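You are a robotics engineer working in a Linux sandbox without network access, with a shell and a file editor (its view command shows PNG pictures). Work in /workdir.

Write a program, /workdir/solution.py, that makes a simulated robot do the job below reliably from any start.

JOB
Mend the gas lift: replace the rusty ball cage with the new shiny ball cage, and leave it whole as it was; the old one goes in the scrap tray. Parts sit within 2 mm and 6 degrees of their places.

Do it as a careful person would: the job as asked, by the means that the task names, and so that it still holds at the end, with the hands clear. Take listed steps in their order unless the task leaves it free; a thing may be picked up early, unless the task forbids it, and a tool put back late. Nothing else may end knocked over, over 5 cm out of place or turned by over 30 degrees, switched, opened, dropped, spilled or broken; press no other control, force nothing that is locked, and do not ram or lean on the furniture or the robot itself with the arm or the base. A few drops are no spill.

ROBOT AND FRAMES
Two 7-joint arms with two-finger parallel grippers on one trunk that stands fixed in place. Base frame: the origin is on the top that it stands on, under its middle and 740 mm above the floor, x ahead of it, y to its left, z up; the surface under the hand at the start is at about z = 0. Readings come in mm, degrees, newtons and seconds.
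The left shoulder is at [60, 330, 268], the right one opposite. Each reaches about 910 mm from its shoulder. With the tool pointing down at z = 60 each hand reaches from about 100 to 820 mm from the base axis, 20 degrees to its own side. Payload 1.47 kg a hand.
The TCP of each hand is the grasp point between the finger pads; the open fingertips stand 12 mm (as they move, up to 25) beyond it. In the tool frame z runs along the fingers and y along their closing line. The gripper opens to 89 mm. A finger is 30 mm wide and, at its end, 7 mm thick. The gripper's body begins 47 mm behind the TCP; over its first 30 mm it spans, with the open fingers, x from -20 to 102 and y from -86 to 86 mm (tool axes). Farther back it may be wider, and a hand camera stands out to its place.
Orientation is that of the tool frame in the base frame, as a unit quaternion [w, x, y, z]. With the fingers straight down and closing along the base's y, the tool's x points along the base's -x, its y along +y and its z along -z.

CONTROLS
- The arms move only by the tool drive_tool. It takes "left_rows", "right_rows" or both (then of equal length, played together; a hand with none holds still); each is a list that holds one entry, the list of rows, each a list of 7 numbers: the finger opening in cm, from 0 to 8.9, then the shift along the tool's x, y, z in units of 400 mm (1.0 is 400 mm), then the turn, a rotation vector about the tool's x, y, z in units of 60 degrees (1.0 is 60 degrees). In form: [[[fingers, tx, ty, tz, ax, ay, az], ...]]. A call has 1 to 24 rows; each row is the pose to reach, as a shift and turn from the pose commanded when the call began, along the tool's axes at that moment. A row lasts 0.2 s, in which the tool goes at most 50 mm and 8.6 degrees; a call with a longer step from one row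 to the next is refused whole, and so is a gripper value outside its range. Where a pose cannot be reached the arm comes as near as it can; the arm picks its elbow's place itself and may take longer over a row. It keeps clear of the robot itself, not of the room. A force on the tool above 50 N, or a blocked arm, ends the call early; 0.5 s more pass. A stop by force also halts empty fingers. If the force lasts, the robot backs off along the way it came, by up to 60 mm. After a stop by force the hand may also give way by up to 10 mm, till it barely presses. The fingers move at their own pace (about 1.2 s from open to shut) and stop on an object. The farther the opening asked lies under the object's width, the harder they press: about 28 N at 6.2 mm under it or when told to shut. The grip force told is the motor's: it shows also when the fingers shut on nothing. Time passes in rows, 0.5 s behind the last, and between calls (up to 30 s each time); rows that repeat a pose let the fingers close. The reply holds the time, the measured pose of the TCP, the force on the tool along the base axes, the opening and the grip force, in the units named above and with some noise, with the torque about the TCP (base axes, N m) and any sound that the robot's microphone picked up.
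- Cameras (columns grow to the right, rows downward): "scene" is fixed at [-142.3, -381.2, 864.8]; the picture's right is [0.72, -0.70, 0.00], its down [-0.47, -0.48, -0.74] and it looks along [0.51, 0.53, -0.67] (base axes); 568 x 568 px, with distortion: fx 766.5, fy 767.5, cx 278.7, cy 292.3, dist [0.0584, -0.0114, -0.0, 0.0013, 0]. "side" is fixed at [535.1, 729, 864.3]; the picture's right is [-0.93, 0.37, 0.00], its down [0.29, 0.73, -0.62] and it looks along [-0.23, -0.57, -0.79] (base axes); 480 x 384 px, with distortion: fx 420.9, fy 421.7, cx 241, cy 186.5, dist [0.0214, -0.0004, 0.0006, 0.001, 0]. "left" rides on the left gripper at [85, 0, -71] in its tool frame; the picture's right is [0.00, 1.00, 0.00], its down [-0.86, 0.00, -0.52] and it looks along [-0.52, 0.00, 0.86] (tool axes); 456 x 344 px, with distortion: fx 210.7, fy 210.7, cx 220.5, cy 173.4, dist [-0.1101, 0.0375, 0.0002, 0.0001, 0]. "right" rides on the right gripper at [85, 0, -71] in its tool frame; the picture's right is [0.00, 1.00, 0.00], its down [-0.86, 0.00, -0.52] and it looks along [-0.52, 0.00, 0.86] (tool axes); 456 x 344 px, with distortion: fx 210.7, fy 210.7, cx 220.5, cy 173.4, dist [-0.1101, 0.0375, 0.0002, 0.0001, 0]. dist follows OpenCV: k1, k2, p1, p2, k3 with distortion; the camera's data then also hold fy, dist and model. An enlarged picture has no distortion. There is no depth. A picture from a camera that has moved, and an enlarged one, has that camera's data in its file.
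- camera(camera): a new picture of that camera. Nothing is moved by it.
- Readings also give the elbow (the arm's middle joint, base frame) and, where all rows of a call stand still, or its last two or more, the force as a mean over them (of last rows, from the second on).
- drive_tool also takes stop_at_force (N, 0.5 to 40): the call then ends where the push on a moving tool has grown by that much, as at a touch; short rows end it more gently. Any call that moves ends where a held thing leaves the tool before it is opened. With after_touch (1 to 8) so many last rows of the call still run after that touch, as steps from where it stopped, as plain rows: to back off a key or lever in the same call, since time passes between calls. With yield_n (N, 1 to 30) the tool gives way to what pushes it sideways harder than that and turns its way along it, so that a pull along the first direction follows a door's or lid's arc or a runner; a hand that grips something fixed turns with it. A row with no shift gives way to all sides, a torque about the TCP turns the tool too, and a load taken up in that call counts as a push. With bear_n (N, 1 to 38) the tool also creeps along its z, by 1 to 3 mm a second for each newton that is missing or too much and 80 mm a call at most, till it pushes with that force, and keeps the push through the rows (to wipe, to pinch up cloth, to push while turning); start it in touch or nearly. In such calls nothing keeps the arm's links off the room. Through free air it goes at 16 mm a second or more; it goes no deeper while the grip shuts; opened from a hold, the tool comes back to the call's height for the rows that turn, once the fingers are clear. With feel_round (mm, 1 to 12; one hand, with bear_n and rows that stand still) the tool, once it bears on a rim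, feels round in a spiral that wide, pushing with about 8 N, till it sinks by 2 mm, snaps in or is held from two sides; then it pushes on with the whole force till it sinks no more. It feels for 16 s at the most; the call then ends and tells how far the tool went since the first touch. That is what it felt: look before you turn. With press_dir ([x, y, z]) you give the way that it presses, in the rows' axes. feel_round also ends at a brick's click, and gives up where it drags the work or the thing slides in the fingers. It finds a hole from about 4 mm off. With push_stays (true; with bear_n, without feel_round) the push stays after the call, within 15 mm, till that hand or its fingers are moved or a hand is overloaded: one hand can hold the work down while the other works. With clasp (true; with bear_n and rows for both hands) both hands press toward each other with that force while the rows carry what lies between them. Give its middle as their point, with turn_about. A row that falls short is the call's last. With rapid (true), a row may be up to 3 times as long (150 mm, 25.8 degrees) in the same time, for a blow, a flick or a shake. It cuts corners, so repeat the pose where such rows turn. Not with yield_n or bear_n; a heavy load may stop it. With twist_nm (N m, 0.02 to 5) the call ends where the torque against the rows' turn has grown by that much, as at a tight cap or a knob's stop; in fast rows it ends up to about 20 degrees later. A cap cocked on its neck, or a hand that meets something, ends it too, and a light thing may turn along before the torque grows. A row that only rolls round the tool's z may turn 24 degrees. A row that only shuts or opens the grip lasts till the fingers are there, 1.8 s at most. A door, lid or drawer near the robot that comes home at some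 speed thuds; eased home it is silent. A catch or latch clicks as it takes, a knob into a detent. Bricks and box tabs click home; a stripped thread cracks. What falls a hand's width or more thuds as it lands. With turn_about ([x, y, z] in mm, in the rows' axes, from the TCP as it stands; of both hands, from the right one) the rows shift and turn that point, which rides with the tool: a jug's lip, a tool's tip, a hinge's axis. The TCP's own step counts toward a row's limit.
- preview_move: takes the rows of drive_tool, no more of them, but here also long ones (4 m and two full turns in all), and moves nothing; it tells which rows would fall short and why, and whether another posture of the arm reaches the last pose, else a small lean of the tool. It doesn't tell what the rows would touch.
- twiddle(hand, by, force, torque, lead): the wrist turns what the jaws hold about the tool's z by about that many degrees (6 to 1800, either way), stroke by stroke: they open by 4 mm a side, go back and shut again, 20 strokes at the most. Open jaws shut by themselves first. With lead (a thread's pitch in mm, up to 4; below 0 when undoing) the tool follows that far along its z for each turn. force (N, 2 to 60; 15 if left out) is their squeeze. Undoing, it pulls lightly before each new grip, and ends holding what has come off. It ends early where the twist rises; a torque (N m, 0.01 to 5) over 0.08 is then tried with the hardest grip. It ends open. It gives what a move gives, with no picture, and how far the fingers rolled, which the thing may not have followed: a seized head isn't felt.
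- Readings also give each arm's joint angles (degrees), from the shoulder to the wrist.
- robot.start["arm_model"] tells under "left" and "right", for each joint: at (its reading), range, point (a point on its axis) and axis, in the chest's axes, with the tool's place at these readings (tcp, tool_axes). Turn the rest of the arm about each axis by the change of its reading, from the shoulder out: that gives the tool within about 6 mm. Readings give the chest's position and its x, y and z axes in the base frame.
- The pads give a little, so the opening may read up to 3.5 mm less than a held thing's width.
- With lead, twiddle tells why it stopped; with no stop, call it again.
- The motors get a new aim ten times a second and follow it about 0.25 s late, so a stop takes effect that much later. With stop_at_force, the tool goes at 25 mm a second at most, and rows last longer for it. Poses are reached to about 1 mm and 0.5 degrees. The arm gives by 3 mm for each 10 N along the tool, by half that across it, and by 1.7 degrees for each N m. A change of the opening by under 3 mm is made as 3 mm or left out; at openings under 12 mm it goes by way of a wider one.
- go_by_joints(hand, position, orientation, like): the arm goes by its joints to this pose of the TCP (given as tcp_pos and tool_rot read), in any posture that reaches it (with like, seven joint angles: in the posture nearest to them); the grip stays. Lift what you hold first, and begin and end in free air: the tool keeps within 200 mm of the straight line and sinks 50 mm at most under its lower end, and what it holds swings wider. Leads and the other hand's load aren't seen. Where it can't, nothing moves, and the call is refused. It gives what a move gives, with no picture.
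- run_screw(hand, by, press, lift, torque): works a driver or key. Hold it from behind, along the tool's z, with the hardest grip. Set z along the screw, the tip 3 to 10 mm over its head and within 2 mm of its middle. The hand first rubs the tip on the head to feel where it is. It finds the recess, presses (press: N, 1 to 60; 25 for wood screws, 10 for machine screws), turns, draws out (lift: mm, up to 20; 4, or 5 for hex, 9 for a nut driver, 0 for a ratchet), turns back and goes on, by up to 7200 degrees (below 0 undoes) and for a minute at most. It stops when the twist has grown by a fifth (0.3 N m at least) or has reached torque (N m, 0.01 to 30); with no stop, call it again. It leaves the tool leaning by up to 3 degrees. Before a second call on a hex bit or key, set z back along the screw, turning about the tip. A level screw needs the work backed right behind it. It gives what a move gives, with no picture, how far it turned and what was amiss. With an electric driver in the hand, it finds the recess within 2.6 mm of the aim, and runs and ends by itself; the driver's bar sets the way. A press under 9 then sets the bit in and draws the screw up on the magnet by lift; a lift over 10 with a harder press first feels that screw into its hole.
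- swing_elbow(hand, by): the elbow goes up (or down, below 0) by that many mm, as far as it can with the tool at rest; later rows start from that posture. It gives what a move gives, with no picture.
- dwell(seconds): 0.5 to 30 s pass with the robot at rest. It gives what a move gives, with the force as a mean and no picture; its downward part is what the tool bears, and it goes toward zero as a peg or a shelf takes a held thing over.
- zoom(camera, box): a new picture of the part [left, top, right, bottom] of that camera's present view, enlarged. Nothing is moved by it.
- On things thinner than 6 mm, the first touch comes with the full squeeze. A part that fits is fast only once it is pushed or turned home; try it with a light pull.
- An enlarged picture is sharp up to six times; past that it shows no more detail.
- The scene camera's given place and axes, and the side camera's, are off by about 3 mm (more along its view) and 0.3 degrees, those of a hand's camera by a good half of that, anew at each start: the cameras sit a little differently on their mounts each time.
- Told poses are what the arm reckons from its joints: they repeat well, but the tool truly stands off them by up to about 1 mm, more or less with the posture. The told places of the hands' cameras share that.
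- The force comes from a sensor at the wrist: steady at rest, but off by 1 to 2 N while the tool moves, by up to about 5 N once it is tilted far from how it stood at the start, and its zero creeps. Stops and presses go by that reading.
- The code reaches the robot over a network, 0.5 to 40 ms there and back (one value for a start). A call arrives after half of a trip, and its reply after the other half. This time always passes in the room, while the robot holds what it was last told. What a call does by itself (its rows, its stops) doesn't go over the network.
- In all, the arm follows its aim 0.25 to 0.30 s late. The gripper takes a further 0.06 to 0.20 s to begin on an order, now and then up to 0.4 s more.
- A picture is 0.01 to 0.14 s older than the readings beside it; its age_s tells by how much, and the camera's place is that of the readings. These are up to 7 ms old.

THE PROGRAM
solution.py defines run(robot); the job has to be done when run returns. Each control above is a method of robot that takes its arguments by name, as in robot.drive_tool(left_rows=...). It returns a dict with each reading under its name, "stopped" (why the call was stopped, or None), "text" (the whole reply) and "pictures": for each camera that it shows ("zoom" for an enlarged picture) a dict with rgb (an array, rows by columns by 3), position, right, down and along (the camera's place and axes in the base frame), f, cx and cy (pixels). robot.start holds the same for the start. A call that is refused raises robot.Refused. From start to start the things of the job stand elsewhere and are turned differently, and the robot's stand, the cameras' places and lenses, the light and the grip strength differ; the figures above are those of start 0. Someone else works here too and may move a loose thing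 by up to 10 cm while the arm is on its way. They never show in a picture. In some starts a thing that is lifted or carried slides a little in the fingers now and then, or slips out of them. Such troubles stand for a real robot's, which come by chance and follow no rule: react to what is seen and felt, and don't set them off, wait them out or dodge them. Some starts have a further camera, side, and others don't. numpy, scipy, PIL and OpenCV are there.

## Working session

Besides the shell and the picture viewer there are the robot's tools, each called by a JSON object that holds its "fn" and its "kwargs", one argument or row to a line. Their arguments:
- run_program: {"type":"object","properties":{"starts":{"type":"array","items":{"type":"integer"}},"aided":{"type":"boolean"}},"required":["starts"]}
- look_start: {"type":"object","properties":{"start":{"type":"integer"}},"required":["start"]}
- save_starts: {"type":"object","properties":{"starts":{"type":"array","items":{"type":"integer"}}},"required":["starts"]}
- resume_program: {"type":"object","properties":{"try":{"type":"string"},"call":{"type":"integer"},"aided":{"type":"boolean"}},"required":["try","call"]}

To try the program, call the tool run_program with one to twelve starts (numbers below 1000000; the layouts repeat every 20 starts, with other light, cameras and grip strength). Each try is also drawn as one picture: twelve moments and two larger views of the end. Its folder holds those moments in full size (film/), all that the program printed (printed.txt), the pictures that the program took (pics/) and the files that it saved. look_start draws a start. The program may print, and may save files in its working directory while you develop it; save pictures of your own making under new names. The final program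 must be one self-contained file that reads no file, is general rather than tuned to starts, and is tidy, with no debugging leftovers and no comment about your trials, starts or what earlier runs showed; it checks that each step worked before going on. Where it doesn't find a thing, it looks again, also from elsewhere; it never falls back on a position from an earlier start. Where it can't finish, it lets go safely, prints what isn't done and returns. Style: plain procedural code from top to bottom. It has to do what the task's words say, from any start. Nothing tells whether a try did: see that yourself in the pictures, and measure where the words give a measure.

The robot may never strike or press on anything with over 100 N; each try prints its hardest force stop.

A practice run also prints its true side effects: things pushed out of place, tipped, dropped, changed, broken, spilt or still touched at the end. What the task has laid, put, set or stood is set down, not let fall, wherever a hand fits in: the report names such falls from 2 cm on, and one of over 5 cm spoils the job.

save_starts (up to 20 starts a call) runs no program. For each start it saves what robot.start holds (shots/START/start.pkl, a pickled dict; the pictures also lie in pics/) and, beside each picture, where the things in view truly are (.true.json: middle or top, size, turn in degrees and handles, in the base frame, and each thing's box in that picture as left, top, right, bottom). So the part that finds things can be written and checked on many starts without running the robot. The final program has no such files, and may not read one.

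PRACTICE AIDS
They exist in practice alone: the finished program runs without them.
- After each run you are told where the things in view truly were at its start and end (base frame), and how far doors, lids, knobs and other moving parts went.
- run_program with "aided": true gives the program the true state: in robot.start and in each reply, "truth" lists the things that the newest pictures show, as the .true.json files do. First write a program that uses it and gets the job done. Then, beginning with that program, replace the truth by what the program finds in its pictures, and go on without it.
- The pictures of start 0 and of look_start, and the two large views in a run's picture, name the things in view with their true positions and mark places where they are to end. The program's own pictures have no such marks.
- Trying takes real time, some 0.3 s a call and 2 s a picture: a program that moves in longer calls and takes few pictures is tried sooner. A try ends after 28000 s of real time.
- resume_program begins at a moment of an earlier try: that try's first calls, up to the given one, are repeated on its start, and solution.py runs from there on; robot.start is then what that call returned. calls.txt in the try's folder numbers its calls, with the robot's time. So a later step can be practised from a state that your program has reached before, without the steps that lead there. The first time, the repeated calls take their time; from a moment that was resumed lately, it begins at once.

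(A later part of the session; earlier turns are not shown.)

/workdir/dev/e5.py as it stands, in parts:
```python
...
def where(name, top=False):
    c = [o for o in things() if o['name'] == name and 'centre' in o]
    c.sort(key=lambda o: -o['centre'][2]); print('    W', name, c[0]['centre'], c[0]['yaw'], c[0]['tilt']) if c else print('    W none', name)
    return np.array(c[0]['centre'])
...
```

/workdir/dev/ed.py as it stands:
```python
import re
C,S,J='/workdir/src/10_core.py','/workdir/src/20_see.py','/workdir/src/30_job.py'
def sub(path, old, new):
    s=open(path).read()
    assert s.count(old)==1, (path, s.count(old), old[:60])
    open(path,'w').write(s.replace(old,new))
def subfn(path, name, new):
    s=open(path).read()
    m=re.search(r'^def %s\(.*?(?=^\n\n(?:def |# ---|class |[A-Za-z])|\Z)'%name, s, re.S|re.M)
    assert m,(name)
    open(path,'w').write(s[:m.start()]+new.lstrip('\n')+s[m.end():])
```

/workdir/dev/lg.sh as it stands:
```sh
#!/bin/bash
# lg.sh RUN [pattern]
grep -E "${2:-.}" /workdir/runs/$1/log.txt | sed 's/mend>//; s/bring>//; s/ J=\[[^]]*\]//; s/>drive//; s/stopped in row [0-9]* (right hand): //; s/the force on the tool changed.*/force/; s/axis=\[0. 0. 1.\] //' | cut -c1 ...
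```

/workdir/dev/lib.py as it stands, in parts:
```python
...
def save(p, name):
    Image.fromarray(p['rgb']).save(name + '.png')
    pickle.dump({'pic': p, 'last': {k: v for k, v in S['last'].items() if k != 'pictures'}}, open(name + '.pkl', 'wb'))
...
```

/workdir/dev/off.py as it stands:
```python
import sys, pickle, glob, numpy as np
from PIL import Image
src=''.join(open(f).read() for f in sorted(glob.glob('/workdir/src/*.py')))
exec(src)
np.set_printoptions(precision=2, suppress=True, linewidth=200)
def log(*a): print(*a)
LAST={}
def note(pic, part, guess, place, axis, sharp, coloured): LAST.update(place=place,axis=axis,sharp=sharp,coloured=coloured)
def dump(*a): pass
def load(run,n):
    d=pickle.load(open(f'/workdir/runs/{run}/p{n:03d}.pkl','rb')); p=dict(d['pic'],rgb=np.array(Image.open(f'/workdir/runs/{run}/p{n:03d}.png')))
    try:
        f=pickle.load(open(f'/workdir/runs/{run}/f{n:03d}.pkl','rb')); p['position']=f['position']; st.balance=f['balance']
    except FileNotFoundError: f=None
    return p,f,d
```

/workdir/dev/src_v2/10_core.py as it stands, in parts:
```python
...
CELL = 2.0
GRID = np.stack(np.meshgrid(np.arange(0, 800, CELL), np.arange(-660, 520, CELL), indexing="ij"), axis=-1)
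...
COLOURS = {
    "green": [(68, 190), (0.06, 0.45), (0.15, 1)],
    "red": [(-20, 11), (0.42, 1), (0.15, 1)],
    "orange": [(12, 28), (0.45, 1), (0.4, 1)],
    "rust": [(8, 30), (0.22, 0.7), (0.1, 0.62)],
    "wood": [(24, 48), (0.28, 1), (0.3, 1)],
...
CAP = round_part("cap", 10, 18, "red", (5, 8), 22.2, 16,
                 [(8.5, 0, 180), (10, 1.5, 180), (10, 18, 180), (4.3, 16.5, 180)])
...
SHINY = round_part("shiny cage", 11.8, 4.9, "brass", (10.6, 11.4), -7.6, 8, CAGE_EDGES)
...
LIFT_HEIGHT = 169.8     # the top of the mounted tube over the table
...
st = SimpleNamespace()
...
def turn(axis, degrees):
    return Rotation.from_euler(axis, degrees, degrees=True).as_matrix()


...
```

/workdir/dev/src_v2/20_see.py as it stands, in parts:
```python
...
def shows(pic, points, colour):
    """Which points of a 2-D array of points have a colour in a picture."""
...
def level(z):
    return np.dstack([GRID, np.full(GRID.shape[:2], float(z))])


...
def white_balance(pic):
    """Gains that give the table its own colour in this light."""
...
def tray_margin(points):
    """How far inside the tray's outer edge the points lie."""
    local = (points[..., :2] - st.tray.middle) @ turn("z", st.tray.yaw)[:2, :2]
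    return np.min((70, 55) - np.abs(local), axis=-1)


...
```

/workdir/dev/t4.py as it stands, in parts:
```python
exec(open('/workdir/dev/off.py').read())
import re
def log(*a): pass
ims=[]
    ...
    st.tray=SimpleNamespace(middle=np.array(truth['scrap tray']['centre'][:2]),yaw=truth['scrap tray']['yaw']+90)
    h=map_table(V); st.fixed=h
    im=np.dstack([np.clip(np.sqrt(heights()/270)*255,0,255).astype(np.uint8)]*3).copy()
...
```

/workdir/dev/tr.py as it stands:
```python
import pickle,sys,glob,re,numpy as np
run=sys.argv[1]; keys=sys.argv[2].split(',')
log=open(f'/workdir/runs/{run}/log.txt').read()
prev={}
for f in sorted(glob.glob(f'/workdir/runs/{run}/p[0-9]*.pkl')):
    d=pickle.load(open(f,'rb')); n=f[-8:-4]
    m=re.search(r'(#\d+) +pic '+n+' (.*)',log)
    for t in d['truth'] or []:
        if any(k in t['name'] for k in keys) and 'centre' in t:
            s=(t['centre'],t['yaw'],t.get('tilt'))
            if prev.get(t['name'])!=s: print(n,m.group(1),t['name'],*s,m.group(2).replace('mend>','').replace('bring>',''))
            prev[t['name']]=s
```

View /workdir/pics/a.png

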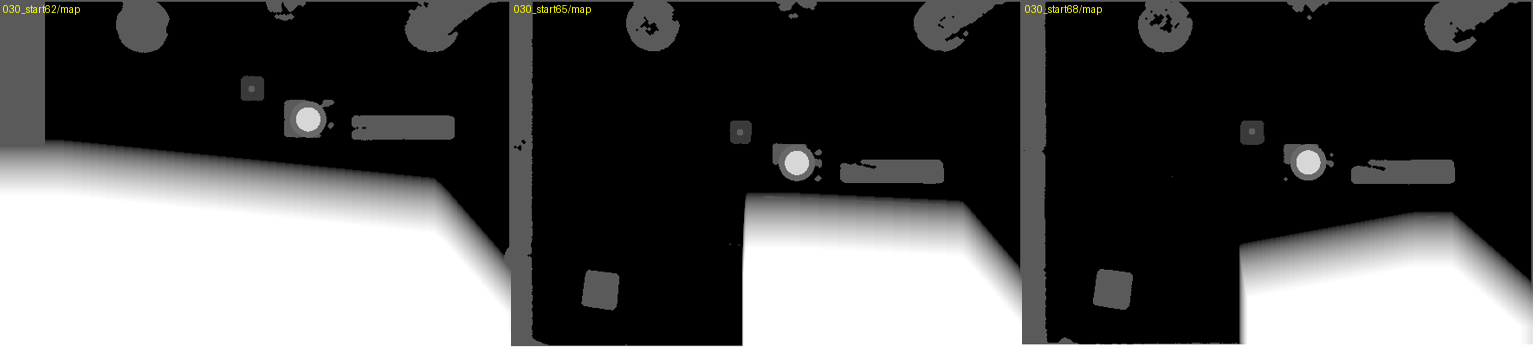

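View /workdir/runs/030_start68/film.png

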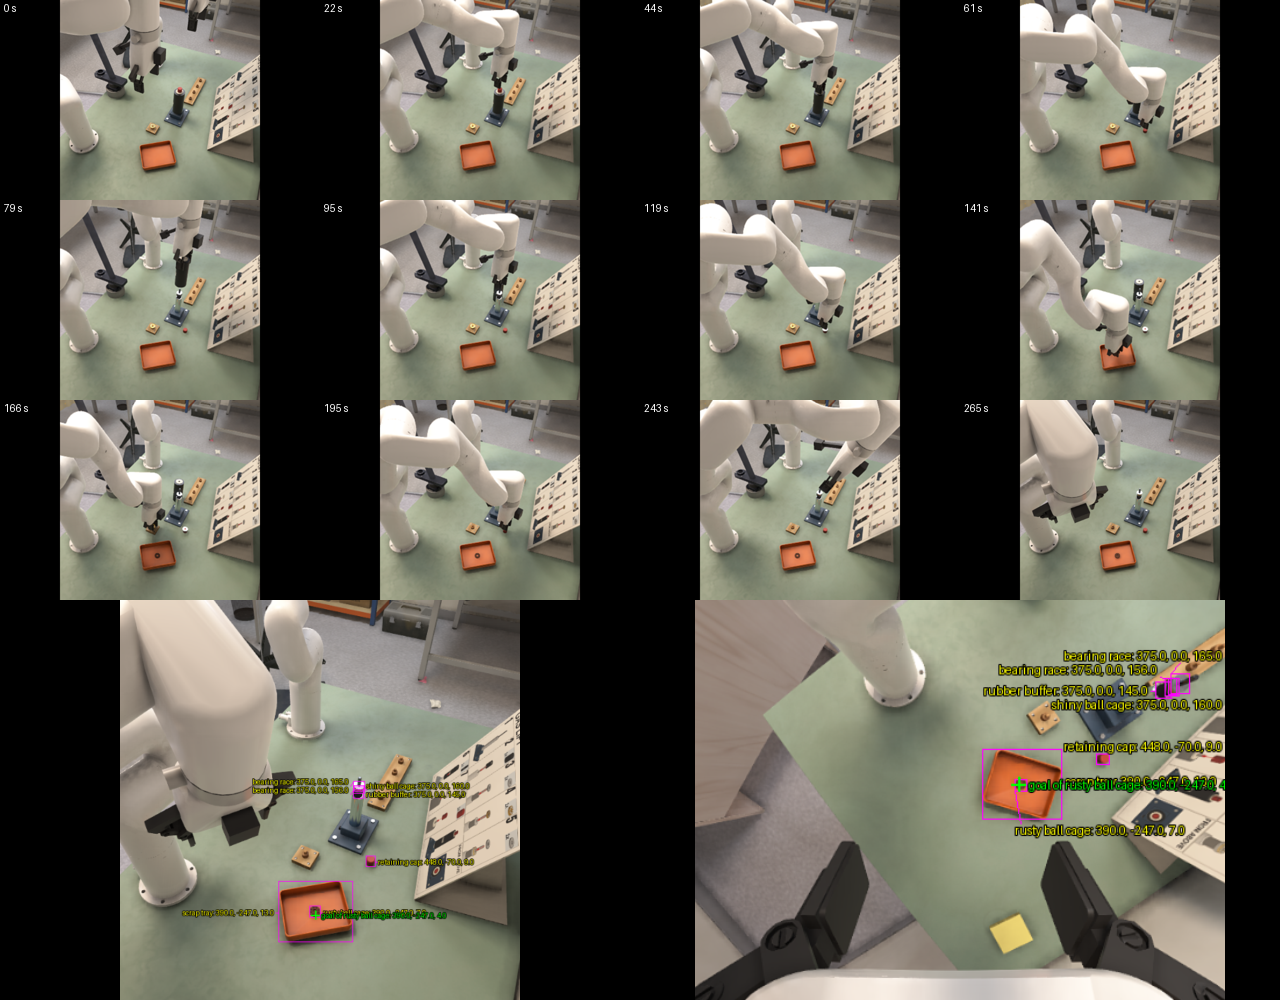

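```bash
cd /workdir; dev/lg.sh 030_start63 'AGAIN|FIT|mouth|hang|PUT|STOP|drag_clear>move' 190 | awk '/slipped/{f=1} f' | head -150; python dev/tr.py 030_start63 'retaining cap' | tail -40
```

```text
AGAIN the cap slipped out of the fingers
   FIT p013 cap guess=[ 566.   -228.     17.44] got=[ 565.86 -227.22   14.97] sharp=0.96 col=1.00
   mouth cap 293.5 295.0 0.99 seen 0.81
   FIT p014 cap guess=[ 565.86 -227.22   14.97] got=[ 564.92 -226.27   16.55] sharp=0.97 col=1.00
   mouth cap 297.0 298.5 0.99 seen 0.89
   FIT p015 cap guess=[ 564.92 -226.27   16.55] got=[ 565.02 -226.42   16.52] sharp=0.96 col=1.00
   mouth cap 289.0 290.5 0.99 seen 0.86
#69 [67.0] attempt>take>grip>drag_clear>lower>move_z r p=[561.5, -231.4, 46.1] ypr=[-37.3 -24.9  -0.2] F=[0.8, -0.5, 0.8] g=0.0/16.3 STOP force
#70 [67.9] attempt>take>grip>drag_clear>move_z r p=[561.6, -231.4, 45.9] ypr=[-37.4 -25.   -0.1] F=[0.6, -0.5, 2.8] g=0.0/16.2
#72 [71.2] attempt>take>grip>drag_clear>move_z r p=[533.8, -243.9, 74.9] ypr=[-37.3 -24.9  -0.2] F=[0.8, -0.5, -0.1] g=0.0/16.5
AGAIN the cap lay in a tight place
   FIT p016 cap guess=[ 538.07 -239.11   16.52] got=[ 541.55 -237.9    17.46] sharp=0.05 col=0.00
   FIT p016 cap guess=[ 547.07 -239.11    8.52] got=[ 547.82 -246.99    6.73] axis=[ 0.33 -0.94  0.  ] sharp=0.08 col=0.00
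   FIT p016 cap guess=[ 538.07 -239.11   -1.48] got=[ 541.59 -238.07   -2.54] axis=[ 0.  0. -1.] sharp=0.04 col=0.00
   mouth cap 397.0 408.0 0.97 seen 0.84
   FIT p017 cap guess=[ 538.07 -239.11   16.52] got=[ 569.35 -228.26  -11.03] sharp=0.19 col=0.49
   FIT p017 cap guess=[ 547.07 -239.11    8.52] got=[ 551.38 -236.43   10.14] axis=[ 0.01 -1.    0.  ] sharp=0.32 col=0.42
   FIT p017 cap guess=[ 538.07 -239.11   -1.48] got=[ 547.48 -229.91   11.43] axis=[ 0.  0. -1.] sharp=0.29 col=0.34
   mouth cap 398.5 397.5 1.0 seen 0.01
   FIT p019 cap guess=[ 570.   -228.     17.44] got=[ 569.76 -227.14   15.39] sharp=0.96 col=1.00
   mouth cap 297.0 296.0 1.0 seen 0.8
   FIT p020 cap guess=[ 569.76 -227.14   15.39] got=[ 569.27 -225.88   16.68] sharp=0.98 col=1.00
   mouth cap 279.0 279.0 1.0 seen 0.89
   FIT p021 cap guess=[ 569.27 -225.88   16.68] got=[ 569.25 -226.27   16.57] sharp=0.97 col=1.00
   mouth cap 283.0 282.5 1.0 seen 0.87
#98 [100.5] attempt>take>grip>drag_clear>lower>move_z r p=[561.9, -236.3, 45.3] ypr=[-97.4  45.1   0. ] F=[-0.1, 0.3, 0.7] g=0.0/15.4 STOP force
#99 [101.5] attempt>take>grip>drag_clear>move_z r p=[562.1, -236.3, 45.1] ypr=[-97.3  45.2  -0.1] F=[-0.3, 0.5, 2.7] g=0.0/15.2
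#101 [104.6] attempt>take>grip>drag_clear>move_z r p=[534.5, -248.2, 74.2] ypr=[-97.3  45.1   0.1] F=[-0.2, 0.4, 0.0] g=0.0/15.3
AGAIN the cap lay in a tight place
   FIT p022 cap guess=[ 541.95 -239.39   16.57] got=[ 542.88 -237.47   22.54] sharp=0.33 col=0.98
   FIT p022 cap guess=[ 550.95 -239.39    8.57] got=[ 549.34 -229.06    3.52] axis=[0.2  0.98 0.  ] sharp=0.27 col=0.64
   FIT p022 cap guess=[ 541.95 -239.39   -1.43] got=[ 541.67 -239.64    0.68] axis=[ 0.  0. -1.] sharp=0.21 col=0.41
   mouth cap 221.0 207.5 1.07 seen 0.83
   FIT p023 cap guess=[ 541.95 -239.39   16.57] got=[ 555.95 -234.88   17.07] sharp=0.56 col=0.96
   FIT p023 cap guess=[ 550.95 -239.39    8.57] got=[ 547.06 -240.35    8.41] axis=[-0.87 -0.49  0.  ] sharp=0.92 col=1.00
   mouth cap 200.0 202.5 0.99 seen 0.43
   FIT p024 cap guess=[ 554.92 -235.96   16.63] got=[ 555.33 -234.74   18.32] sharp=0.57 col=0.96
   FIT p024 cap guess=[ 563.92 -235.96    8.63] got=[ 546.91 -240.36    8.92] axis=[-0.87 -0.49  0.  ] sharp=0.91 col=1.00
   mouth cap 191.0 189.5 1.01 seen 0.45
#116 [120.9] attempt>take>grip>drag_clear>lower>move_z r p=[548.0, -238.3, 43.7] ypr=[-7.5  0.1 -0.1] F=[-0.1, 0.0, 0.6] g=0.0/16.0 STOP force
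#117 [121.8] attempt>take>grip>drag_clear>move_z r p=[548.0, -238.3, 43.7] ypr=[-7.5  0.1 -0.1] F=[-1.3, -0.1, 2.6] g=0.0/14.3
#119 [125.1] attempt>take>grip>drag_clear>move_z r p=[521.4, -252.5, 72.3] ypr=[-7.5 -0.2  0. ] F=[-0.2, 0.1, 0.1] g=0.0/16.8
AGAIN the cap lay in a tight place
   FIT p025 cap guess=[ 527.5  -248.74   17.14] got=[ 532.24 -244.93   15.44] sharp=0.04 col=0.00
   FIT p025 cap guess=[ 536.5  -248.74    9.14] got=[ 525.73 -242.98   13.92] axis=[-0.98  0.18  0.  ] sharp=0.06 col=0.00
   FIT p025 cap guess=[ 527.5  -248.74   -0.86] got=[ 532.76 -246.27   -3.67] axis=[ 0.  0. -1.] sharp=0.05 col=0.00
   mouth cap 453.0 455.5 0.99 seen 0.89
   FIT p026 cap guess=[ 527.5  -248.74   17.14] got=[ 531.79 -242.17  -10.08] sharp=0.04 col=0.03
   FIT p026 cap guess=[ 536.5  -248.74    9.14] got=[ 526.1  -255.14  -19.29] axis=[-0.83 -0.56  0.  ] sharp=0.30 col=0.00
   FIT p026 cap guess=[ 527.5  -248.74   -0.86] got=[ 547.89 -234.78   11.27] axis=[ 0.  0. -1.] sharp=0.06 col=0.38
   mouth cap 276.0 263.0 1.05 seen 0.37
   FIT p028 cap guess=[ 556.   -236.     17.44] got=[ 555.24 -233.34   18.88] sharp=0.65 col=0.97
   FIT p028 cap guess=[ 565.   -236.      9.44] got=[ 548.74 -240.53    6.93] axis=[-0.91 -0.42  0.  ] sharp=0.82 col=1.00
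   FIT p028 cap guess=[ 556.   -236.     -0.56] got=[ 520.12 -221.05   43.98] axis=[ 0.  0. -1.] sharp=0.46 col=0.68
   mouth cap 172.0 177.5 0.97 seen 0.39
   FIT p029 cap guess=[458.    72.    17.44] got=[446.77  55.51  32.35] sharp=0.40 col=0.00
   FIT p029 cap guess=[467.    72.     9.44] got=[448.91  47.68  32.65] axis=[ 0.66 -0.75  0.  ] sharp=0.49 col=0.00
   FIT p029 cap guess=[458.    72.    -0.56] got=[453.61  61.55  -3.04] axis=[ 0.  0. -1.] sharp=0.32 col=0.00
   mouth cap 764.0 761.5 1.0 seen 0.02
   FIT p030 cap guess=[444.    40.    17.44] got=[437.96  34.47  51.94] sharp=0.42 col=0.00
   FIT p030 cap guess=[453.    40.     9.44] got=[460.56  37.49  -1.72] axis=[ 0.55 -0.83  0.  ] sharp=0.64 col=0.00
   FIT p030 cap guess=[444.    40.    -0.56] got=[434.49  31.83  35.84] axis=[ 0.  0. -1.] sharp=0.38 col=0.00
   mouth cap 699.0 332.5 2.1 seen 0.02
   FIT p031 cap guess=[428.    60.    17.44] got=[414.56  52.17  63.19] sharp=0.47 col=0.00
   FIT p031 cap guess=[437.    60.     9.44] got=[410.27  61.69  40.63] axis=[-0.72  0.7   0.  ] sharp=0.65 col=0.00
   FIT p031 cap guess=[428.    60.    -0.56] got=[415.46  53.43  33.85] axis=[ 0.  0. -1.] sharp=0.32 col=0.00
   mouth cap 727.5 380.5 1.91 seen 0.02
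   FIT p032 cap guess=[ 102.   -300.     17.44] got=[ 122.17 -300.18   46.28] sharp=0.27 col=0.00
   FIT p032 cap guess=[ 111.   -300.      9.44] got=[  85.19 -285.78   -6.27] axis=[-0.05  1.    0.  ] sharp=0.24 col=0.00
   FIT p032 cap guess=[ 102.   -300.     -0.56] got=[  97.04 -279.29   13.52] axis=[ 0.  0. -1.] sharp=0.32 col=0.00
   mouth cap 750.0 676.5 1.11 seen 0.88
   FIT p033 cap guess=[  74.   -418.     17.44] got=[  90.94 -386.13   47.1 ] sharp=0.23 col=0.00
   FIT p033 cap guess=[  83.   -418.      9.44] got=[  80.86 -417.23   -3.29] axis=[ 0.85 -0.52  0.  ] sharp=0.73 col=0.00
   FIT p033 cap guess=[  74.   -418.     -0.56] got=[  94.55 -379.99   37.48] axis=[ 0.  0. -1.] sharp=0.21 col=0.00
   mouth cap 476.0 474.0 1.0 seen 0.02
   FIT p034 cap guess=[ 556.92 -236.77   15.11] got=[ 556.6  -235.03   18.58] sharp=0.68 col=0.97
   FIT p034 cap guess=[ 565.92 -236.77    7.11] got=[ 548.12 -239.79    8.5 ] axis=[-0.91 -0.42  0.  ] sharp=0.89 col=1.00
   mouth cap 199.0 199.0 1.0 seen 0.39
   FIT p035 cap guess=[ 556.27 -235.96   16.69] got=[ 557.55 -234.21   19.85] sharp=0.67 col=1.00
   FIT p035 cap guess=[ 565.27 -235.96    8.69] got=[ 548.97 -238.23    9.35] axis=[-0.9  -0.43  0.  ] sharp=0.87 col=1.00
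   mouth cap 118.5 169.0 0.7 seen 0.35
#153 [175.5] attempt>take>grip>drag_clear>lower>move_z r p=[551.0, -238.1, 43.8] ypr=[-7.8  0.   0.2] F=[-0.1, 0.3, 0.3] g=0.0/16.7 STOP force
#154 [176.4] attempt>take>grip>drag_clear>move_z r p=[551.0, -238.1, 43.8] ypr=[-7.8  0.   0.3] F=[-1.1, -0.1, 2.5] g=0.0/14.6
#156 [179.5] attempt>take>grip>drag_clear>move_z r p=[524.2, -251.5, 72.5] ypr=[-7.8 -0.2  0.2] F=[-0.3, 0.4, -0.1] g=0.0/16.0
AGAIN the cap lay in a tight place
   FIT p036 cap guess=[ 530.46 -248.44   17.54] got=[ 535.84 -244.71   18.45] sharp=0.04 col=0.00
   FIT p036 cap guess=[ 539.46 -248.44    9.54] got=[ 540.05 -236.27    7.58] axis=[0.56 0.83 0.  ] sharp=0.08 col=0.00
   FIT p036 cap guess=[ 530.46 -248.44   -0.46] got=[ 535.26 -243.29   -1.01] axis=[ 0.  0. -1.] sharp=0.04 col=0.00
   mouth cap 465.0 464.0 1.0 seen 0.9
   FIT p037 cap guess=[ 530.46 -248.44   17.54] got=[ 542.54 -244.56   11.26] sharp=0.05 col=0.00
   FIT p037 cap guess=[ 539.46 -248.44    9.54] got=[ 525.06 -248.42  -18.89] axis=[-0.94 -0.33  0.  ] sharp=0.31 col=0.00
   FIT p037 cap guess=[ 530.46 -248.44   -0.46] got=[ 550.54 -237.11    9.54] axis=[ 0.  0. -1.] sharp=0.03 col=0.40
   mouth cap 350.0 289.5 1.21 seen 0.37
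   FIT p039 cap guess=[ 558.   -236.     17.44] got=[ 558.48 -234.11   19.4 ] sharp=0.65 col=0.94
   FIT p039 cap guess=[ 567.   -236.      9.44] got=[ 549.8  -239.82    9.71] axis=[-0.93 -0.36  0.  ] sharp=0.78 col=1.00
   FIT p039 cap guess=[ 558.   -236.     -0.56] got=[ 558.99 -233.9    -1.37] axis=[ 0.  0. -1.] sharp=0.58 col=0.96
   mouth cap 196.0 201.0 0.98 seen 0.42
   FIT p040 cap guess=[458.    72.    17.44] got=[454.2   60.7   18.24] sharp=0.40 col=0.00
   FIT p040 cap guess=[467.    72.     9.44] got=[451.67  48.98  28.56] axis=[ 0.66 -0.75  0.  ] sharp=0.52 col=0.00
   FIT p040 cap guess=[458.    72.    -0.56] got=[460.42  66.07 -15.96] axis=[ 0.  0. -1.] sharp=0.33 col=0.00
   mouth cap 735.0 734.0 1.0 seen 0.02
   FIT p041 cap guess=[  96.   -296.     17.44] got=[ 109.79 -272.07   48.09] sharp=0.27 col=0.00
   FIT p041 cap guess=[ 105.   -296.      9.44] got=[  96.15 -272.77   24.23] axis=[-0.2   0.98  0.  ] sharp=0.23 col=0.00
   FIT p041 cap guess=[  96.   -296.     -0.56] got=[  91.68 -284.98   -1.37] axis=[ 0.  0. -1.] sharp=0.28 col=0.00
   mouth cap 747.5 697.5 1.07 seen 0.89
   FIT p042 cap guess=[440.    40.    17.44] got=[437.11  33.    55.61] sharp=0.44 col=0.00
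   FIT p042 cap guess=[449.    40.     9.44] got=[457.98  34.84   5.7 ] axis=[ 0.54 -0.84  0.  ] sharp=0.61 col=0.00
   FIT p042 cap guess=[440.    40.    -0.56] got=[431.4   28.87  43.5 ] axis=[ 0.  0. -1.] sharp=0.37 col=0.00
   mouth cap 708.5 353.0 2.01 seen 0.02
   FIT p043 cap guess=[  82.   -404.     17.44] got=[  80.83 -402.96    5.08] sharp=0.24 col=0.00
   FIT p043 cap guess=[  91.   -404.      9.44] got=[ 101.86 -388.35   22.5 ] axis=[ 0.72 -0.69  0.  ] sharp=0.34 col=0.00
   FIT p043 cap guess=[  82.   -404.     -0.56] got=[  89.84 -388.88   14.36] axis=[ 0.  0. -1.] sharp=0.20 col=0.00
   mouth cap 478.0 380.5 1.26 seen 0.15
   FIT p044 cap guess=[428.    62.    17.44] got=[414.87  51.34  63.29] sharp=0.48 col=0.00
   FIT p044 cap guess=[437.    62.     9.44] got=[422.44  72.83  10.36] axis=[-0.72  0.69  0.  ] sharp=0.63 col=0.00
   FIT p044 cap guess=[428.    62.    -0.56] got=[441.9   75.71  -1.44] axis=[ 0.  0. -1.] sharp=0.26 col=0.00
   mouth cap 668.5 332.0 2.01 seen 0.02
   FIT p045 cap guess=[ 558.18 -236.53   17.87] got=[ 561.15 -234.29   22.33] sharp=0.70 col=1.00
   FIT p045 cap guess=[ 567.18 -236.53    9.87] got=[ 551.36 -238.14    9.7 ] axis=[-0.93 -0.37  0.  ] sharp=0.89 col=1.00
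   mouth cap 115.0 171.0 0.67 seen 0.35
   FIT p046 cap guess=[ 559.71 -234.78   17.87] got=[ 560.04 -235.07   17.2 ] sharp=0.54 col=0.98
   FIT p046 cap guess=[ 568.71 -234.78    9.87] got=[ 550.56 -239.63    8.66] axis=[-0.93 -0.37  0.  ] sharp=0.93 col=1.00
   mouth cap 196.0 196.0 1.0 seen 0.45
#193 [229.0] attempt>take>grip>drag_clear>lower>move_z r p=[553.6, -239.5, 43.6] ypr=[-7.6 -0.1 -0.1] F=[-0.5, 0.1, 0.4] g=0.0/16.5 STOP force
#194 [229.9] attempt>take>grip>drag_clear>move_z r p=[553.1, -239.5, 43.6] ypr=[-7.6 -0.2 -0.1] F=[-0.2, 0.1, 2.5] g=0.0/16.0
#196 [233.2] attempt>take>grip>drag_clear>move_z r p=[526.1, -253.7, 72.5] ypr=[-7.6 -0.1 -0.1] F=[-0.4, 0.0, -0.4] g=0.0/16.3
AGAIN the cap lay in a tight place
   FIT p047 cap guess=[ 533.2  -250.12   16.83] got=[ 537.46 -246.6    16.65] sharp=0.05 col=0.00
   FIT p047 cap guess=[ 542.2  -250.12    8.83] got=[ 545.88 -244.98    4.89] axis=[1.   0.03 0.  ] sharp=0.11 col=0.00
   FIT p047 cap guess=[ 533.2  -250.12   -1.17] got=[ 538.98 -246.6     0.74] axis=[ 0.  0. -1.] sharp=0.04 col=0.00
   mouth cap 484.0 487.5 0.99 seen 0.4
   FIT p048 cap guess=[ 533.2  -250.12   16.83] got=[ 556.57 -234.36   21.93] sharp=0.35 col=0.62
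   FIT p048 cap guess=[ 542.2  -250.12    8.83] got=[ 526.81 -250.36  -19.65] axis=[-0.87 -0.5   0.  ] sharp=0.30 col=0.00
   FIT p048 cap guess=[ 533.2  -250.12   -1.17] got=[ 538.14 -240.19  -29.54] axis=[ 0.  0. -1.] sharp=0.04 col=0.44
   mouth cap 354.0 361.5 0.98 seen 0.95
   FIT p050 cap guess=[ 558.   -236.     17.44] got=[ 559.52 -232.8    18.35] sharp=0.68 col=0.95
   FIT p050 cap guess=[ 567.   -236.      9.44] got=[ 550.45 -238.1     9.07] axis=[-0.94 -0.33  0.  ] sharp=0.79 col=1.00
   FIT p050 cap guess=[ 558.   -236.     -0.56] got=[ 559.43 -232.42   -1.61] axis=[ 0.  0. -1.] sharp=0.57 col=0.96
   mouth cap 180.0 181.5 0.99 seen 0.43
   FIT p051 cap guess=[458.    72.    17.44] got=[453.87  61.46  17.31] sharp=0.41 col=0.00
   FIT p051 cap guess=[467.    72.     9.44] got=[444.94  44.09  42.16] axis=[ 0.66 -0.75  0.  ] sharp=0.51 col=0.00
   FIT p051 cap guess=[458.    72.    -0.56] got=[459.66  66.54 -15.96] axis=[ 0.  0. -1.] sharp=0.33 col=0.00
   mouth cap 751.0 752.0 1.0 seen 0.02
   FIT p052 cap guess=[426.    58.    17.44] got=[414.6   52.07  62.91] sharp=0.49 col=0.00
   FIT p052 cap guess=[435.    58.     9.44] got=[421.64  73.3   10.19] axis=[-0.72  0.69  0.  ] sharp=0.65 col=0.00
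   FIT p052 cap guess=[426.    58.    -0.56] got=[416.72  54.42  32.42] axis=[ 0.  0. -1.] sharp=0.32 col=0.00
   mouth cap 659.0 304.5 2.16 seen 0.02
   FIT p053 cap guess=[444.    40.    17.44] got=[434.86  32.18  57.34] sharp=0.44 col=0.00
   FIT p053 cap guess=[453.    40.     9.44] got=[462.16  38.68  -5.28] axis=[ 0.55 -0.83  0.  ] sharp=0.64 col=0.00
   FIT p053 cap guess=[444.    40.    -0.56] got=[437.07  33.74  31.72] axis=[ 0.  0. -1.] sharp=0.40 col=0.00
p001 #5 retaining cap [375.0, 0.0, 183.0] -90.0 0 attempt>prepare>explore>survey
p011 #46 retaining cap [375.0, 2.0, 224.0] -90.0 0 attempt>take>check_hold
p012 #55 retaining cap [566.0, -226.0, 9.0] -38.0 0 attempt>locate>search>surveys>survey
p016 #77 retaining cap [570.0, -226.0, 9.0] -42.0 0 attempt>locate>inspect>hover
p022 #106 retaining cap [556.0, -236.0, 10.0] -60.0 90 attempt>locate>inspect>hover
p025 #125 retaining cap [557.0, -235.0, 10.0] -65.0 90 attempt>locate>inspect>hover
p036 #163 retaining cap [560.0, -236.0, 10.0] -68.0 90 attempt>locate>inspect>hover
p047 #203 retaining cap [561.0, -235.0, 10.0] -70.0 89 attempt>locate>inspect>hover
p058 #244 retaining cap [562.0, -234.0, 10.0] -73.0 90 attempt>locate>inspect>hover
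p069 #279 retaining cap [542.0, -243.0, 9.0] -72.0 180 attempt>locate>inspect>hover
p071 #293 retaining cap [542.0, -243.0, 33.0] -72.0 180 attempt>take>check_hold
p072 #299 retaining cap [451.0, -73.0, 50.0] -158.0 95 attempt>park>set_down>check_hold
p073 #309 retaining cap [453.0, -75.0, 10.0] -180.0 90 attempt>lies_at>inspect>hover
p076 #325 retaining cap [451.0, -74.0, 34.0] 180.0 90 attempt>take>check_hold
p077 #331 retaining cap [271.0, 11.0, 40.0] -179.0 91 attempt>park>set_down>check_hold
p078 #341 retaining cap [274.0, 11.0, 10.0] 180.0 90 attempt>lies_at>inspect>hover
p081 #357 retaining cap [272.0, 10.0, 34.0] 179.0 90 attempt>take>check_hold
p082 #363 retaining cap [340.0, 98.0, 50.0] 81.0 5 attempt>park>set_down>check_hold
p083 #373 retaining cap [328.0, 93.0, 9.0] 78.0 0 attempt>lies_at>inspect>hover
p087 #392 retaining cap [328.0, 93.0, 33.0] 78.0 0 attempt>take>check_hold
p088 #398 retaining cap [429.0, -100.0, 38.0] 66.0 0 attempt>park>set_down>check_hold
p089 #406 retaining cap [430.0, -100.0, 9.0] 66.0 0 attempt>lies_at>inspect>hover
p122 #582 retaining cap [430.0, -101.0, 33.0] 67.0 0 attempt>mount>take>check_hold
p123 #586 retaining cap [373.0, -1.0, 221.0] 67.0 0 attempt>mount>thread>check_hold
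p124 #597 retaining cap [375.0, 0.0, 183.0] 67.0 0 attempt>mount>lies_at>inspect>hover
```

```bash
cd /workdir; cat > /tmp/e.py <<'EOF'
import sys; sys.path.insert(0,'/workdir/dev')
from ed import *
subfn(S,'map_table','''def map_leaflet(bare):
    """The heights of the leaflet: behind the lift it rises from a straight foot, 420 long."""
    span = np.arange(-250, 251, CELL)
    around = np.stack(np.meshgrid(span, span, indexing="ij"), axis=-1)
    behind = (GRID[..., 0] > st.lift[0] + 50) & (np.abs(GRID[..., 1] - st.lift[1]) < 250)
    best, height = 0.5, np.zeros(bare.shape)
    for yaw in range(-30, 31, 2):
        back, left = np.moveaxis(around @ turn("z", yaw)[:2, :2], -1, 0)
        under = (np.abs(back - 20) < 20) & (np.abs(left) < 210)
        before = (np.abs(back + 10) < 10) & (np.abs(left) < 210)
        beside = (np.abs(back - 20) < 20) & (np.abs(left + 225) < 15)
        kernel = before / before.sum() / 2 + beside / beside.sum() / 2 - under / under.sum()
        score = cv2.filter2D(bare.astype(float), -1, kernel, borderType=cv2.BORDER_REPLICATE) * behind
        if score.max() > best:
            best, foot = score.max(), GRID[np.unravel_index(score.argmax(), score.shape)]
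            back, left = np.moveaxis((GRID - foot) @ turn("z", yaw)[:2, :2], -1, 0)
            height = np.clip(2.1 * (back + 6), 0, 275) * (np.abs(left) < 220)
    log('   leaflet', best)  # DEV
    return height


def map_table(views):
    """The heights of what stays put: bare table, low things, the leaflet, the lift, the wall."""
    bare = np.any([shows(pic, level(0), "green") for pic in views], axis=0)
    bare = ndimage.binary_closing(ndimage.binary_opening(bare), iterations=2) | (tray_margin(GRID) > -12)
    height = np.maximum(np.where(bare, 0.0, 34.0), map_leaflet(bare))
    if SHINY.place is not None:
        from_block = norm(GRID - SHINY.place[:2], axis=-1)
        height[~bare & (from_block < 48)] = 14
        height[from_block < 8] = 38
    from_lift = norm(GRID - st.lift[:2], axis=-1)
    height[from_lift < 42] = 46
    height[from_lift < 28] = LIFT_HEIGHT + CAP.seat
    height[GRID[..., 0] > st.far] = 1000
    return height
''')
EOF
python /tmp/e.py; sed -i "s/^def log(\*a): pass/def log(*a): print(*a, end=' ')/" dev/t4.py; time python dev/t4.py 030_start6{0..9} 030_start7{0,1} 029_start52 025_start{13..19} | sed 's/balance *\[[^]]*\]//'
```

```text
       leaflet 0.9514518846955223 030_start60 under 3 wrist clearance 58
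       leaflet 0.8515640032894727 030_start61 under 1 wrist clearance 58
       leaflet 0.9704801568414131 030_start62 under 0 wrist clearance 58
       leaflet 0.9286075346054572 030_start63 under 0 wrist clearance 58
       leaflet 0.6704711994373738 030_start64 under 265 wrist clearance 58
       leaflet 0.9671311735747179 030_start65 under 0 wrist clearance 58
       leaflet 0.9152047251175646 030_start66 under 4 wrist clearance 58
       leaflet 0.9796300959735857 030_start67 under 2 wrist clearance 58
       leaflet 0.9785489435850084 030_start68 under 0 wrist clearance 58
       leaflet 0.9261913827882413 030_start69 under 0 wrist clearance 58
       leaflet 0.9435778880805054 030_start70 under 5 wrist clearance 58
       leaflet 0.7467326393129786 030_start71 under 0 wrist clearance 58
       leaflet 0.9685614203287167 029_start52 under 0 wrist clearance 58
       leaflet 0.9409554407198382 025_start13 under 0 wrist clearance 58
       leaflet 0.9761936376097214 025_start14 under 0 wrist clearance 58
       leaflet 0.9376284535708616 025_start15 under 0 wrist clearance 58
       leaflet 0.9257142857142854 025_start16 under 0 wrist clearance 58
       leaflet 0.9454547949471398 025_start17 under 0 wrist clearance 58
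       leaflet 0.9047539102940764 025_start18 under 4 wrist clearance 58
       leaflet 0.9726174595612417 025_start19 under 0 wrist clearance 58
real	0m9.780s
user	0m8.972s
sys	0m1.019s
```

View /workdir/pics/a.png

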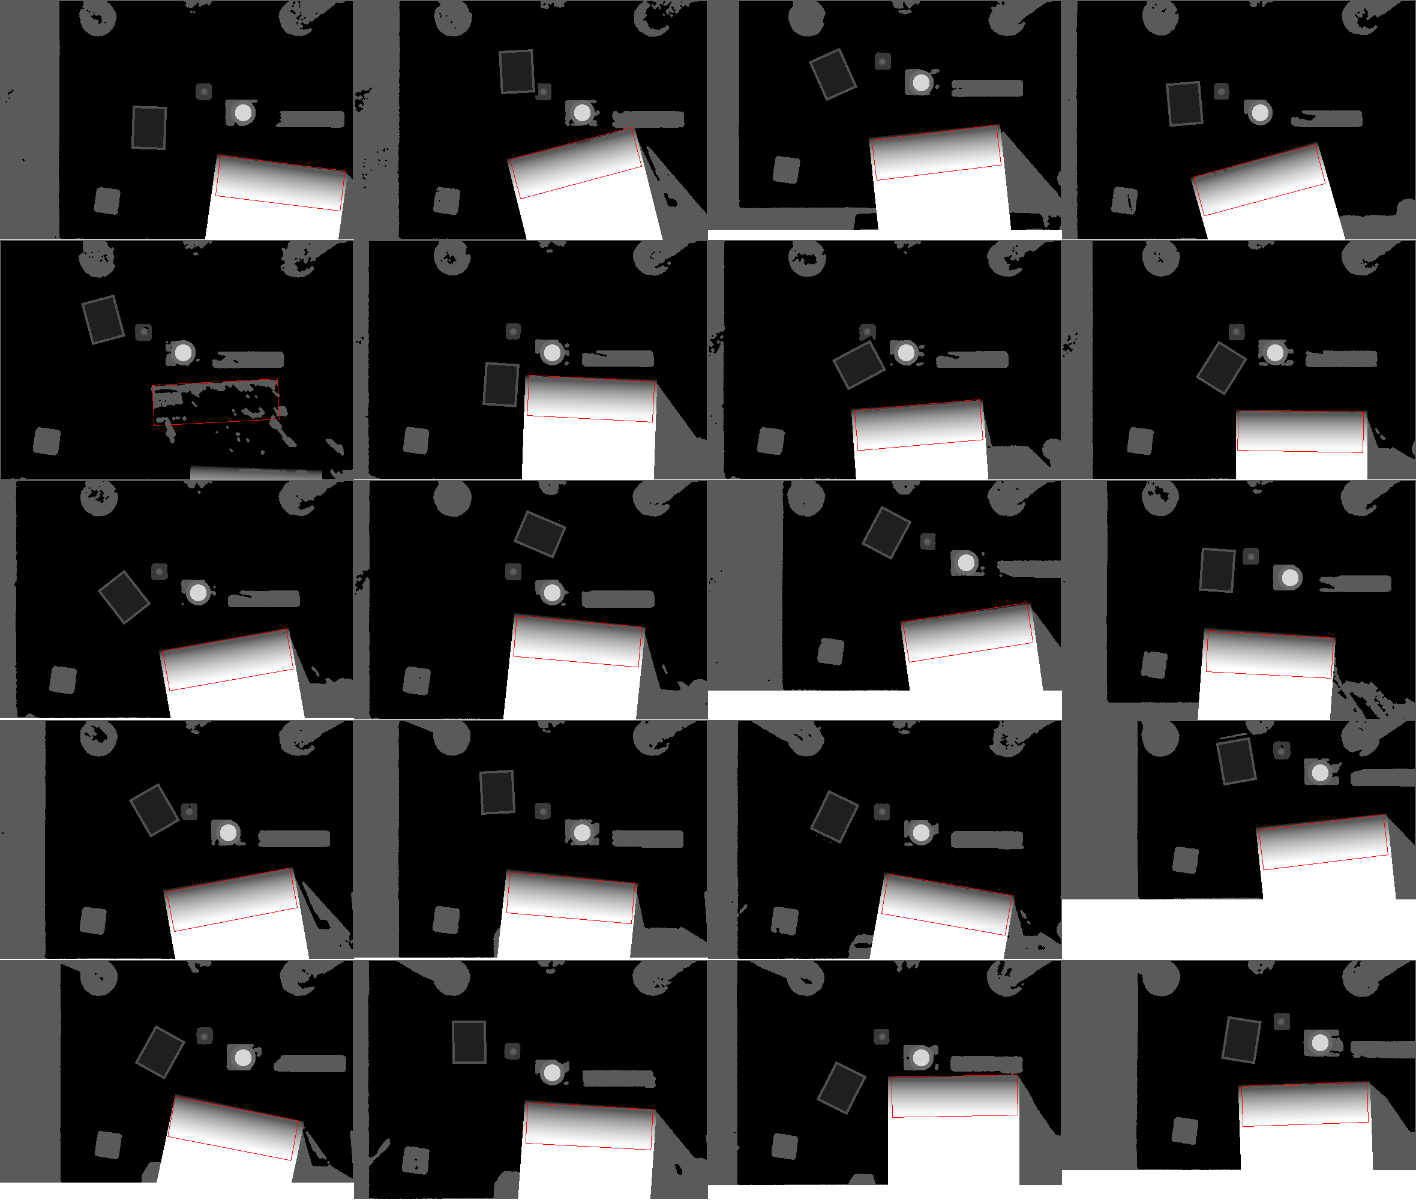

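```bash
cd /workdir; cat > dev/t5.py <<'EOF'
exec(open('/workdir/dev/off.py').read())
import re
rows=[]
def log(*a): pass
for run in sys.argv[1:]:
    L=open(f'runs/{run}/log.txt').read()
    V=[load(run,int(n))[0] for n in re.findall(r'pic p(\d+) \S*explore>surveys?\n',L)]
    st.balance=white_balance(V[0])
    row=[]
    for v in V[:6:2]:
        rgb=np.minimum(v['rgb']/255*st.balance,1).astype(np.float32)
        hsv=cv2.cvtColor(rgb,cv2.COLOR_RGB2HSV)
        lo,hi=np.transpose(COLOURS['green']); m=((hsv>=lo)&(hsv<=hi)).all(-1)
        g=np.log(rgb[...,1]+.01)-(np.log(rgb[...,0]+.01)+np.log(rgb[...,2]+.01))/2
        row+= [cv2.resize(v['rgb'],None,fx=.5,fy=.5), cv2.resize(np.dstack([m*255,np.clip(g/.2*255,0,255),np.clip(g/.2*255,0,255)]).astype(np.uint8),None,fx=.5,fy=.5)]
    print(run,st.balance)
    rows.append(np.hstack(row))
Image.fromarray(np.vstack(rows)).save('pics/a.png')
EOF
python dev/t5.py 030_start64 030_start62 030_start71 030_start61 030_start67
```

```text
030_start64 [0.94 1.   1.04]
030_start62 [0.93 1.   1.03]
030_start71 [0.99 1.   0.99]
030_start61 [1.02 1.   0.96]
030_start67 [1.02 1.   0.97]
```

View /workdir/pics/a.png

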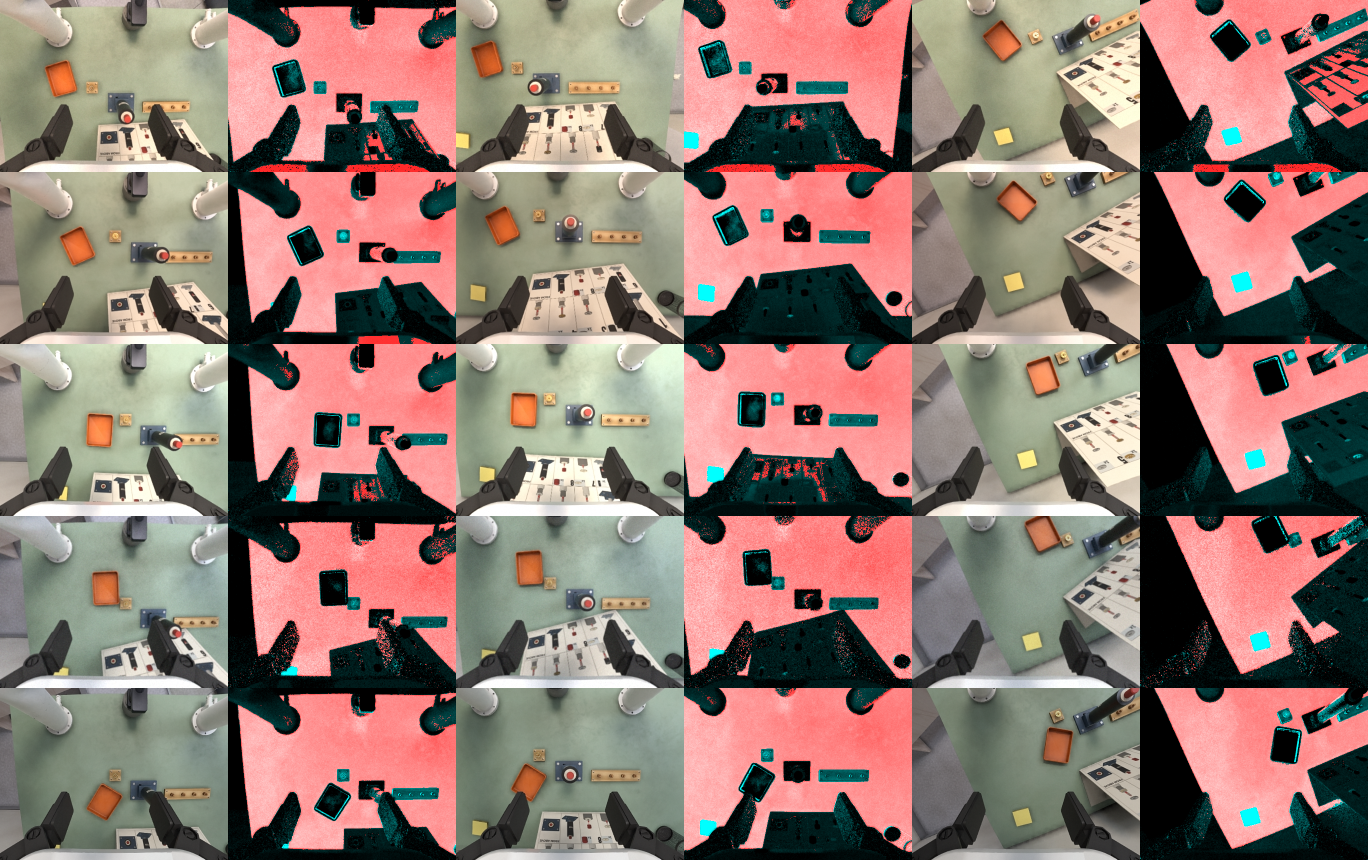

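```bash
cd /workdir; cat > dev/t6.py <<'EOF'
exec(open('/workdir/dev/off.py').read())
import re
def log(*a): pass
for run in sorted(glob.glob('runs/0[23][0579]_*')):
    run=run[5:]
    try: L=open(f'runs/{run}/log.txt').read()
    except: continue
    V=[load(run,int(n))[0] for n in re.findall(r'pic p(\d+) \S*explore>surveys?\n',L)]
    if not V: continue
    st.balance=white_balance(V[0]); vs=[];ss=[]
    for v in V:
        rgb=np.minimum(v['rgb'][:190]/255*st.balance,1).astype(np.float32); rgb=cv2.blur(rgb,(3,3))
        hsv=cv2.cvtColor(rgb,cv2.COLOR_RGB2HSV)
        g=np.log(rgb[...,1]+.01)-(np.log(rgb[...,0]+.01)+np.log(rgb[...,2]+.01))/2
        m=ndimage.binary_erosion((g>.06)&(hsv[...,0]>68)&(hsv[...,0]<190),iterations=4)
        vs.append(np.percentile(hsv[m][:,2],99.5)); ss.append(np.percentile(hsv[m][:,1],.5))
    print(run,st.balance,'V',round(max(vs),2),'S',round(min(ss),3))
EOF
python dev/t6.py | sort -k6 | awk '{print}' | sort -t V -k2 | tail -60
```

```text
025_start20 [0.95 1.   0.99] V 0.72 S 0.085
030_start67 [1.02 1.   0.97] V 0.73 S 0.088
027_start47 [1.01 1.   0.96] V 0.74 S 0.085
025_start19 [1.   1.   0.98] V 0.76 S 0.088
027_start42 [0.95 1.   1.02] V 0.78 S 0.091
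029_start49 [1.03 1.   0.95] V 0.78 S 0.091
025_start5 [1.01 1.   0.97] V 0.78 S 0.092
027_start43 [0.94 1.   1.01] V 0.78 S 0.093
025_start18 [1.02 1.   0.95] V 0.78 S 0.095
030_start70 [0.97 1.   0.98] V 0.79 S 0.081
027_start46 [0.93 1.   1.02] V 0.79 S 0.086
030_start69 [0.99 1.   0.98] V 0.8 S 0.089
027_start48 [1.01 1.   0.94] V 0.8 S 0.092
030_start61 [1.02 1.   0.96] V 0.81 S 0.085
025_start13 [0.97 1.   1.01] V 0.81 S 0.089
030_start65 [1.02 1.   0.95] V 0.81 S 0.089
025_start29 [0.98 1.   1.02] V 0.83 S 0.092
030_start66 [0.98 1.   1.01] V 0.83 S 0.093
030_start68 [0.95 1.   1.03] V 0.83 S 0.093
029_start52 [0.96 1.   1.  ] V 0.83 S 0.094
027_start45 [1.   1.   0.97] V 0.84 S 0.08
025_start14 [0.92 1.   1.03] V 0.84 S 0.087
025_start2 [1.   1.   0.94] V 0.85 S 0.088
030_start62 [0.93 1.   1.03] V 0.85 S 0.091
029_start50 [0.94 1.   1.04] V 0.86 S 0.084
025_start17 [0.96 1.   1.02] V 0.86 S 0.085
027_start44 [1.01 1.   0.96] V 0.86 S 0.091
029_start51 [0.96 1.   0.98] V 0.88 S 0.092
030_start63 [1.   1.   0.94] V 0.89 S 0.09
025_start16 [1.01 1.   0.95] V 0.9 S 0.093
025_start10 [0.98 1.   0.99] V 0.91 S 0.087
027_start41 [1.03 1.   0.98] V 0.93 S 0.088
030_start60 [0.99 1.   0.96] V 0.94 S 0.089
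025_start15 [0.96 1.   1.03] V 0.96 S 0.086
030_start64 [0.94 1.   1.04] V 0.99 S 0.092
030_start71 [0.99 1.   0.99] V 1.0 S 0.095
```

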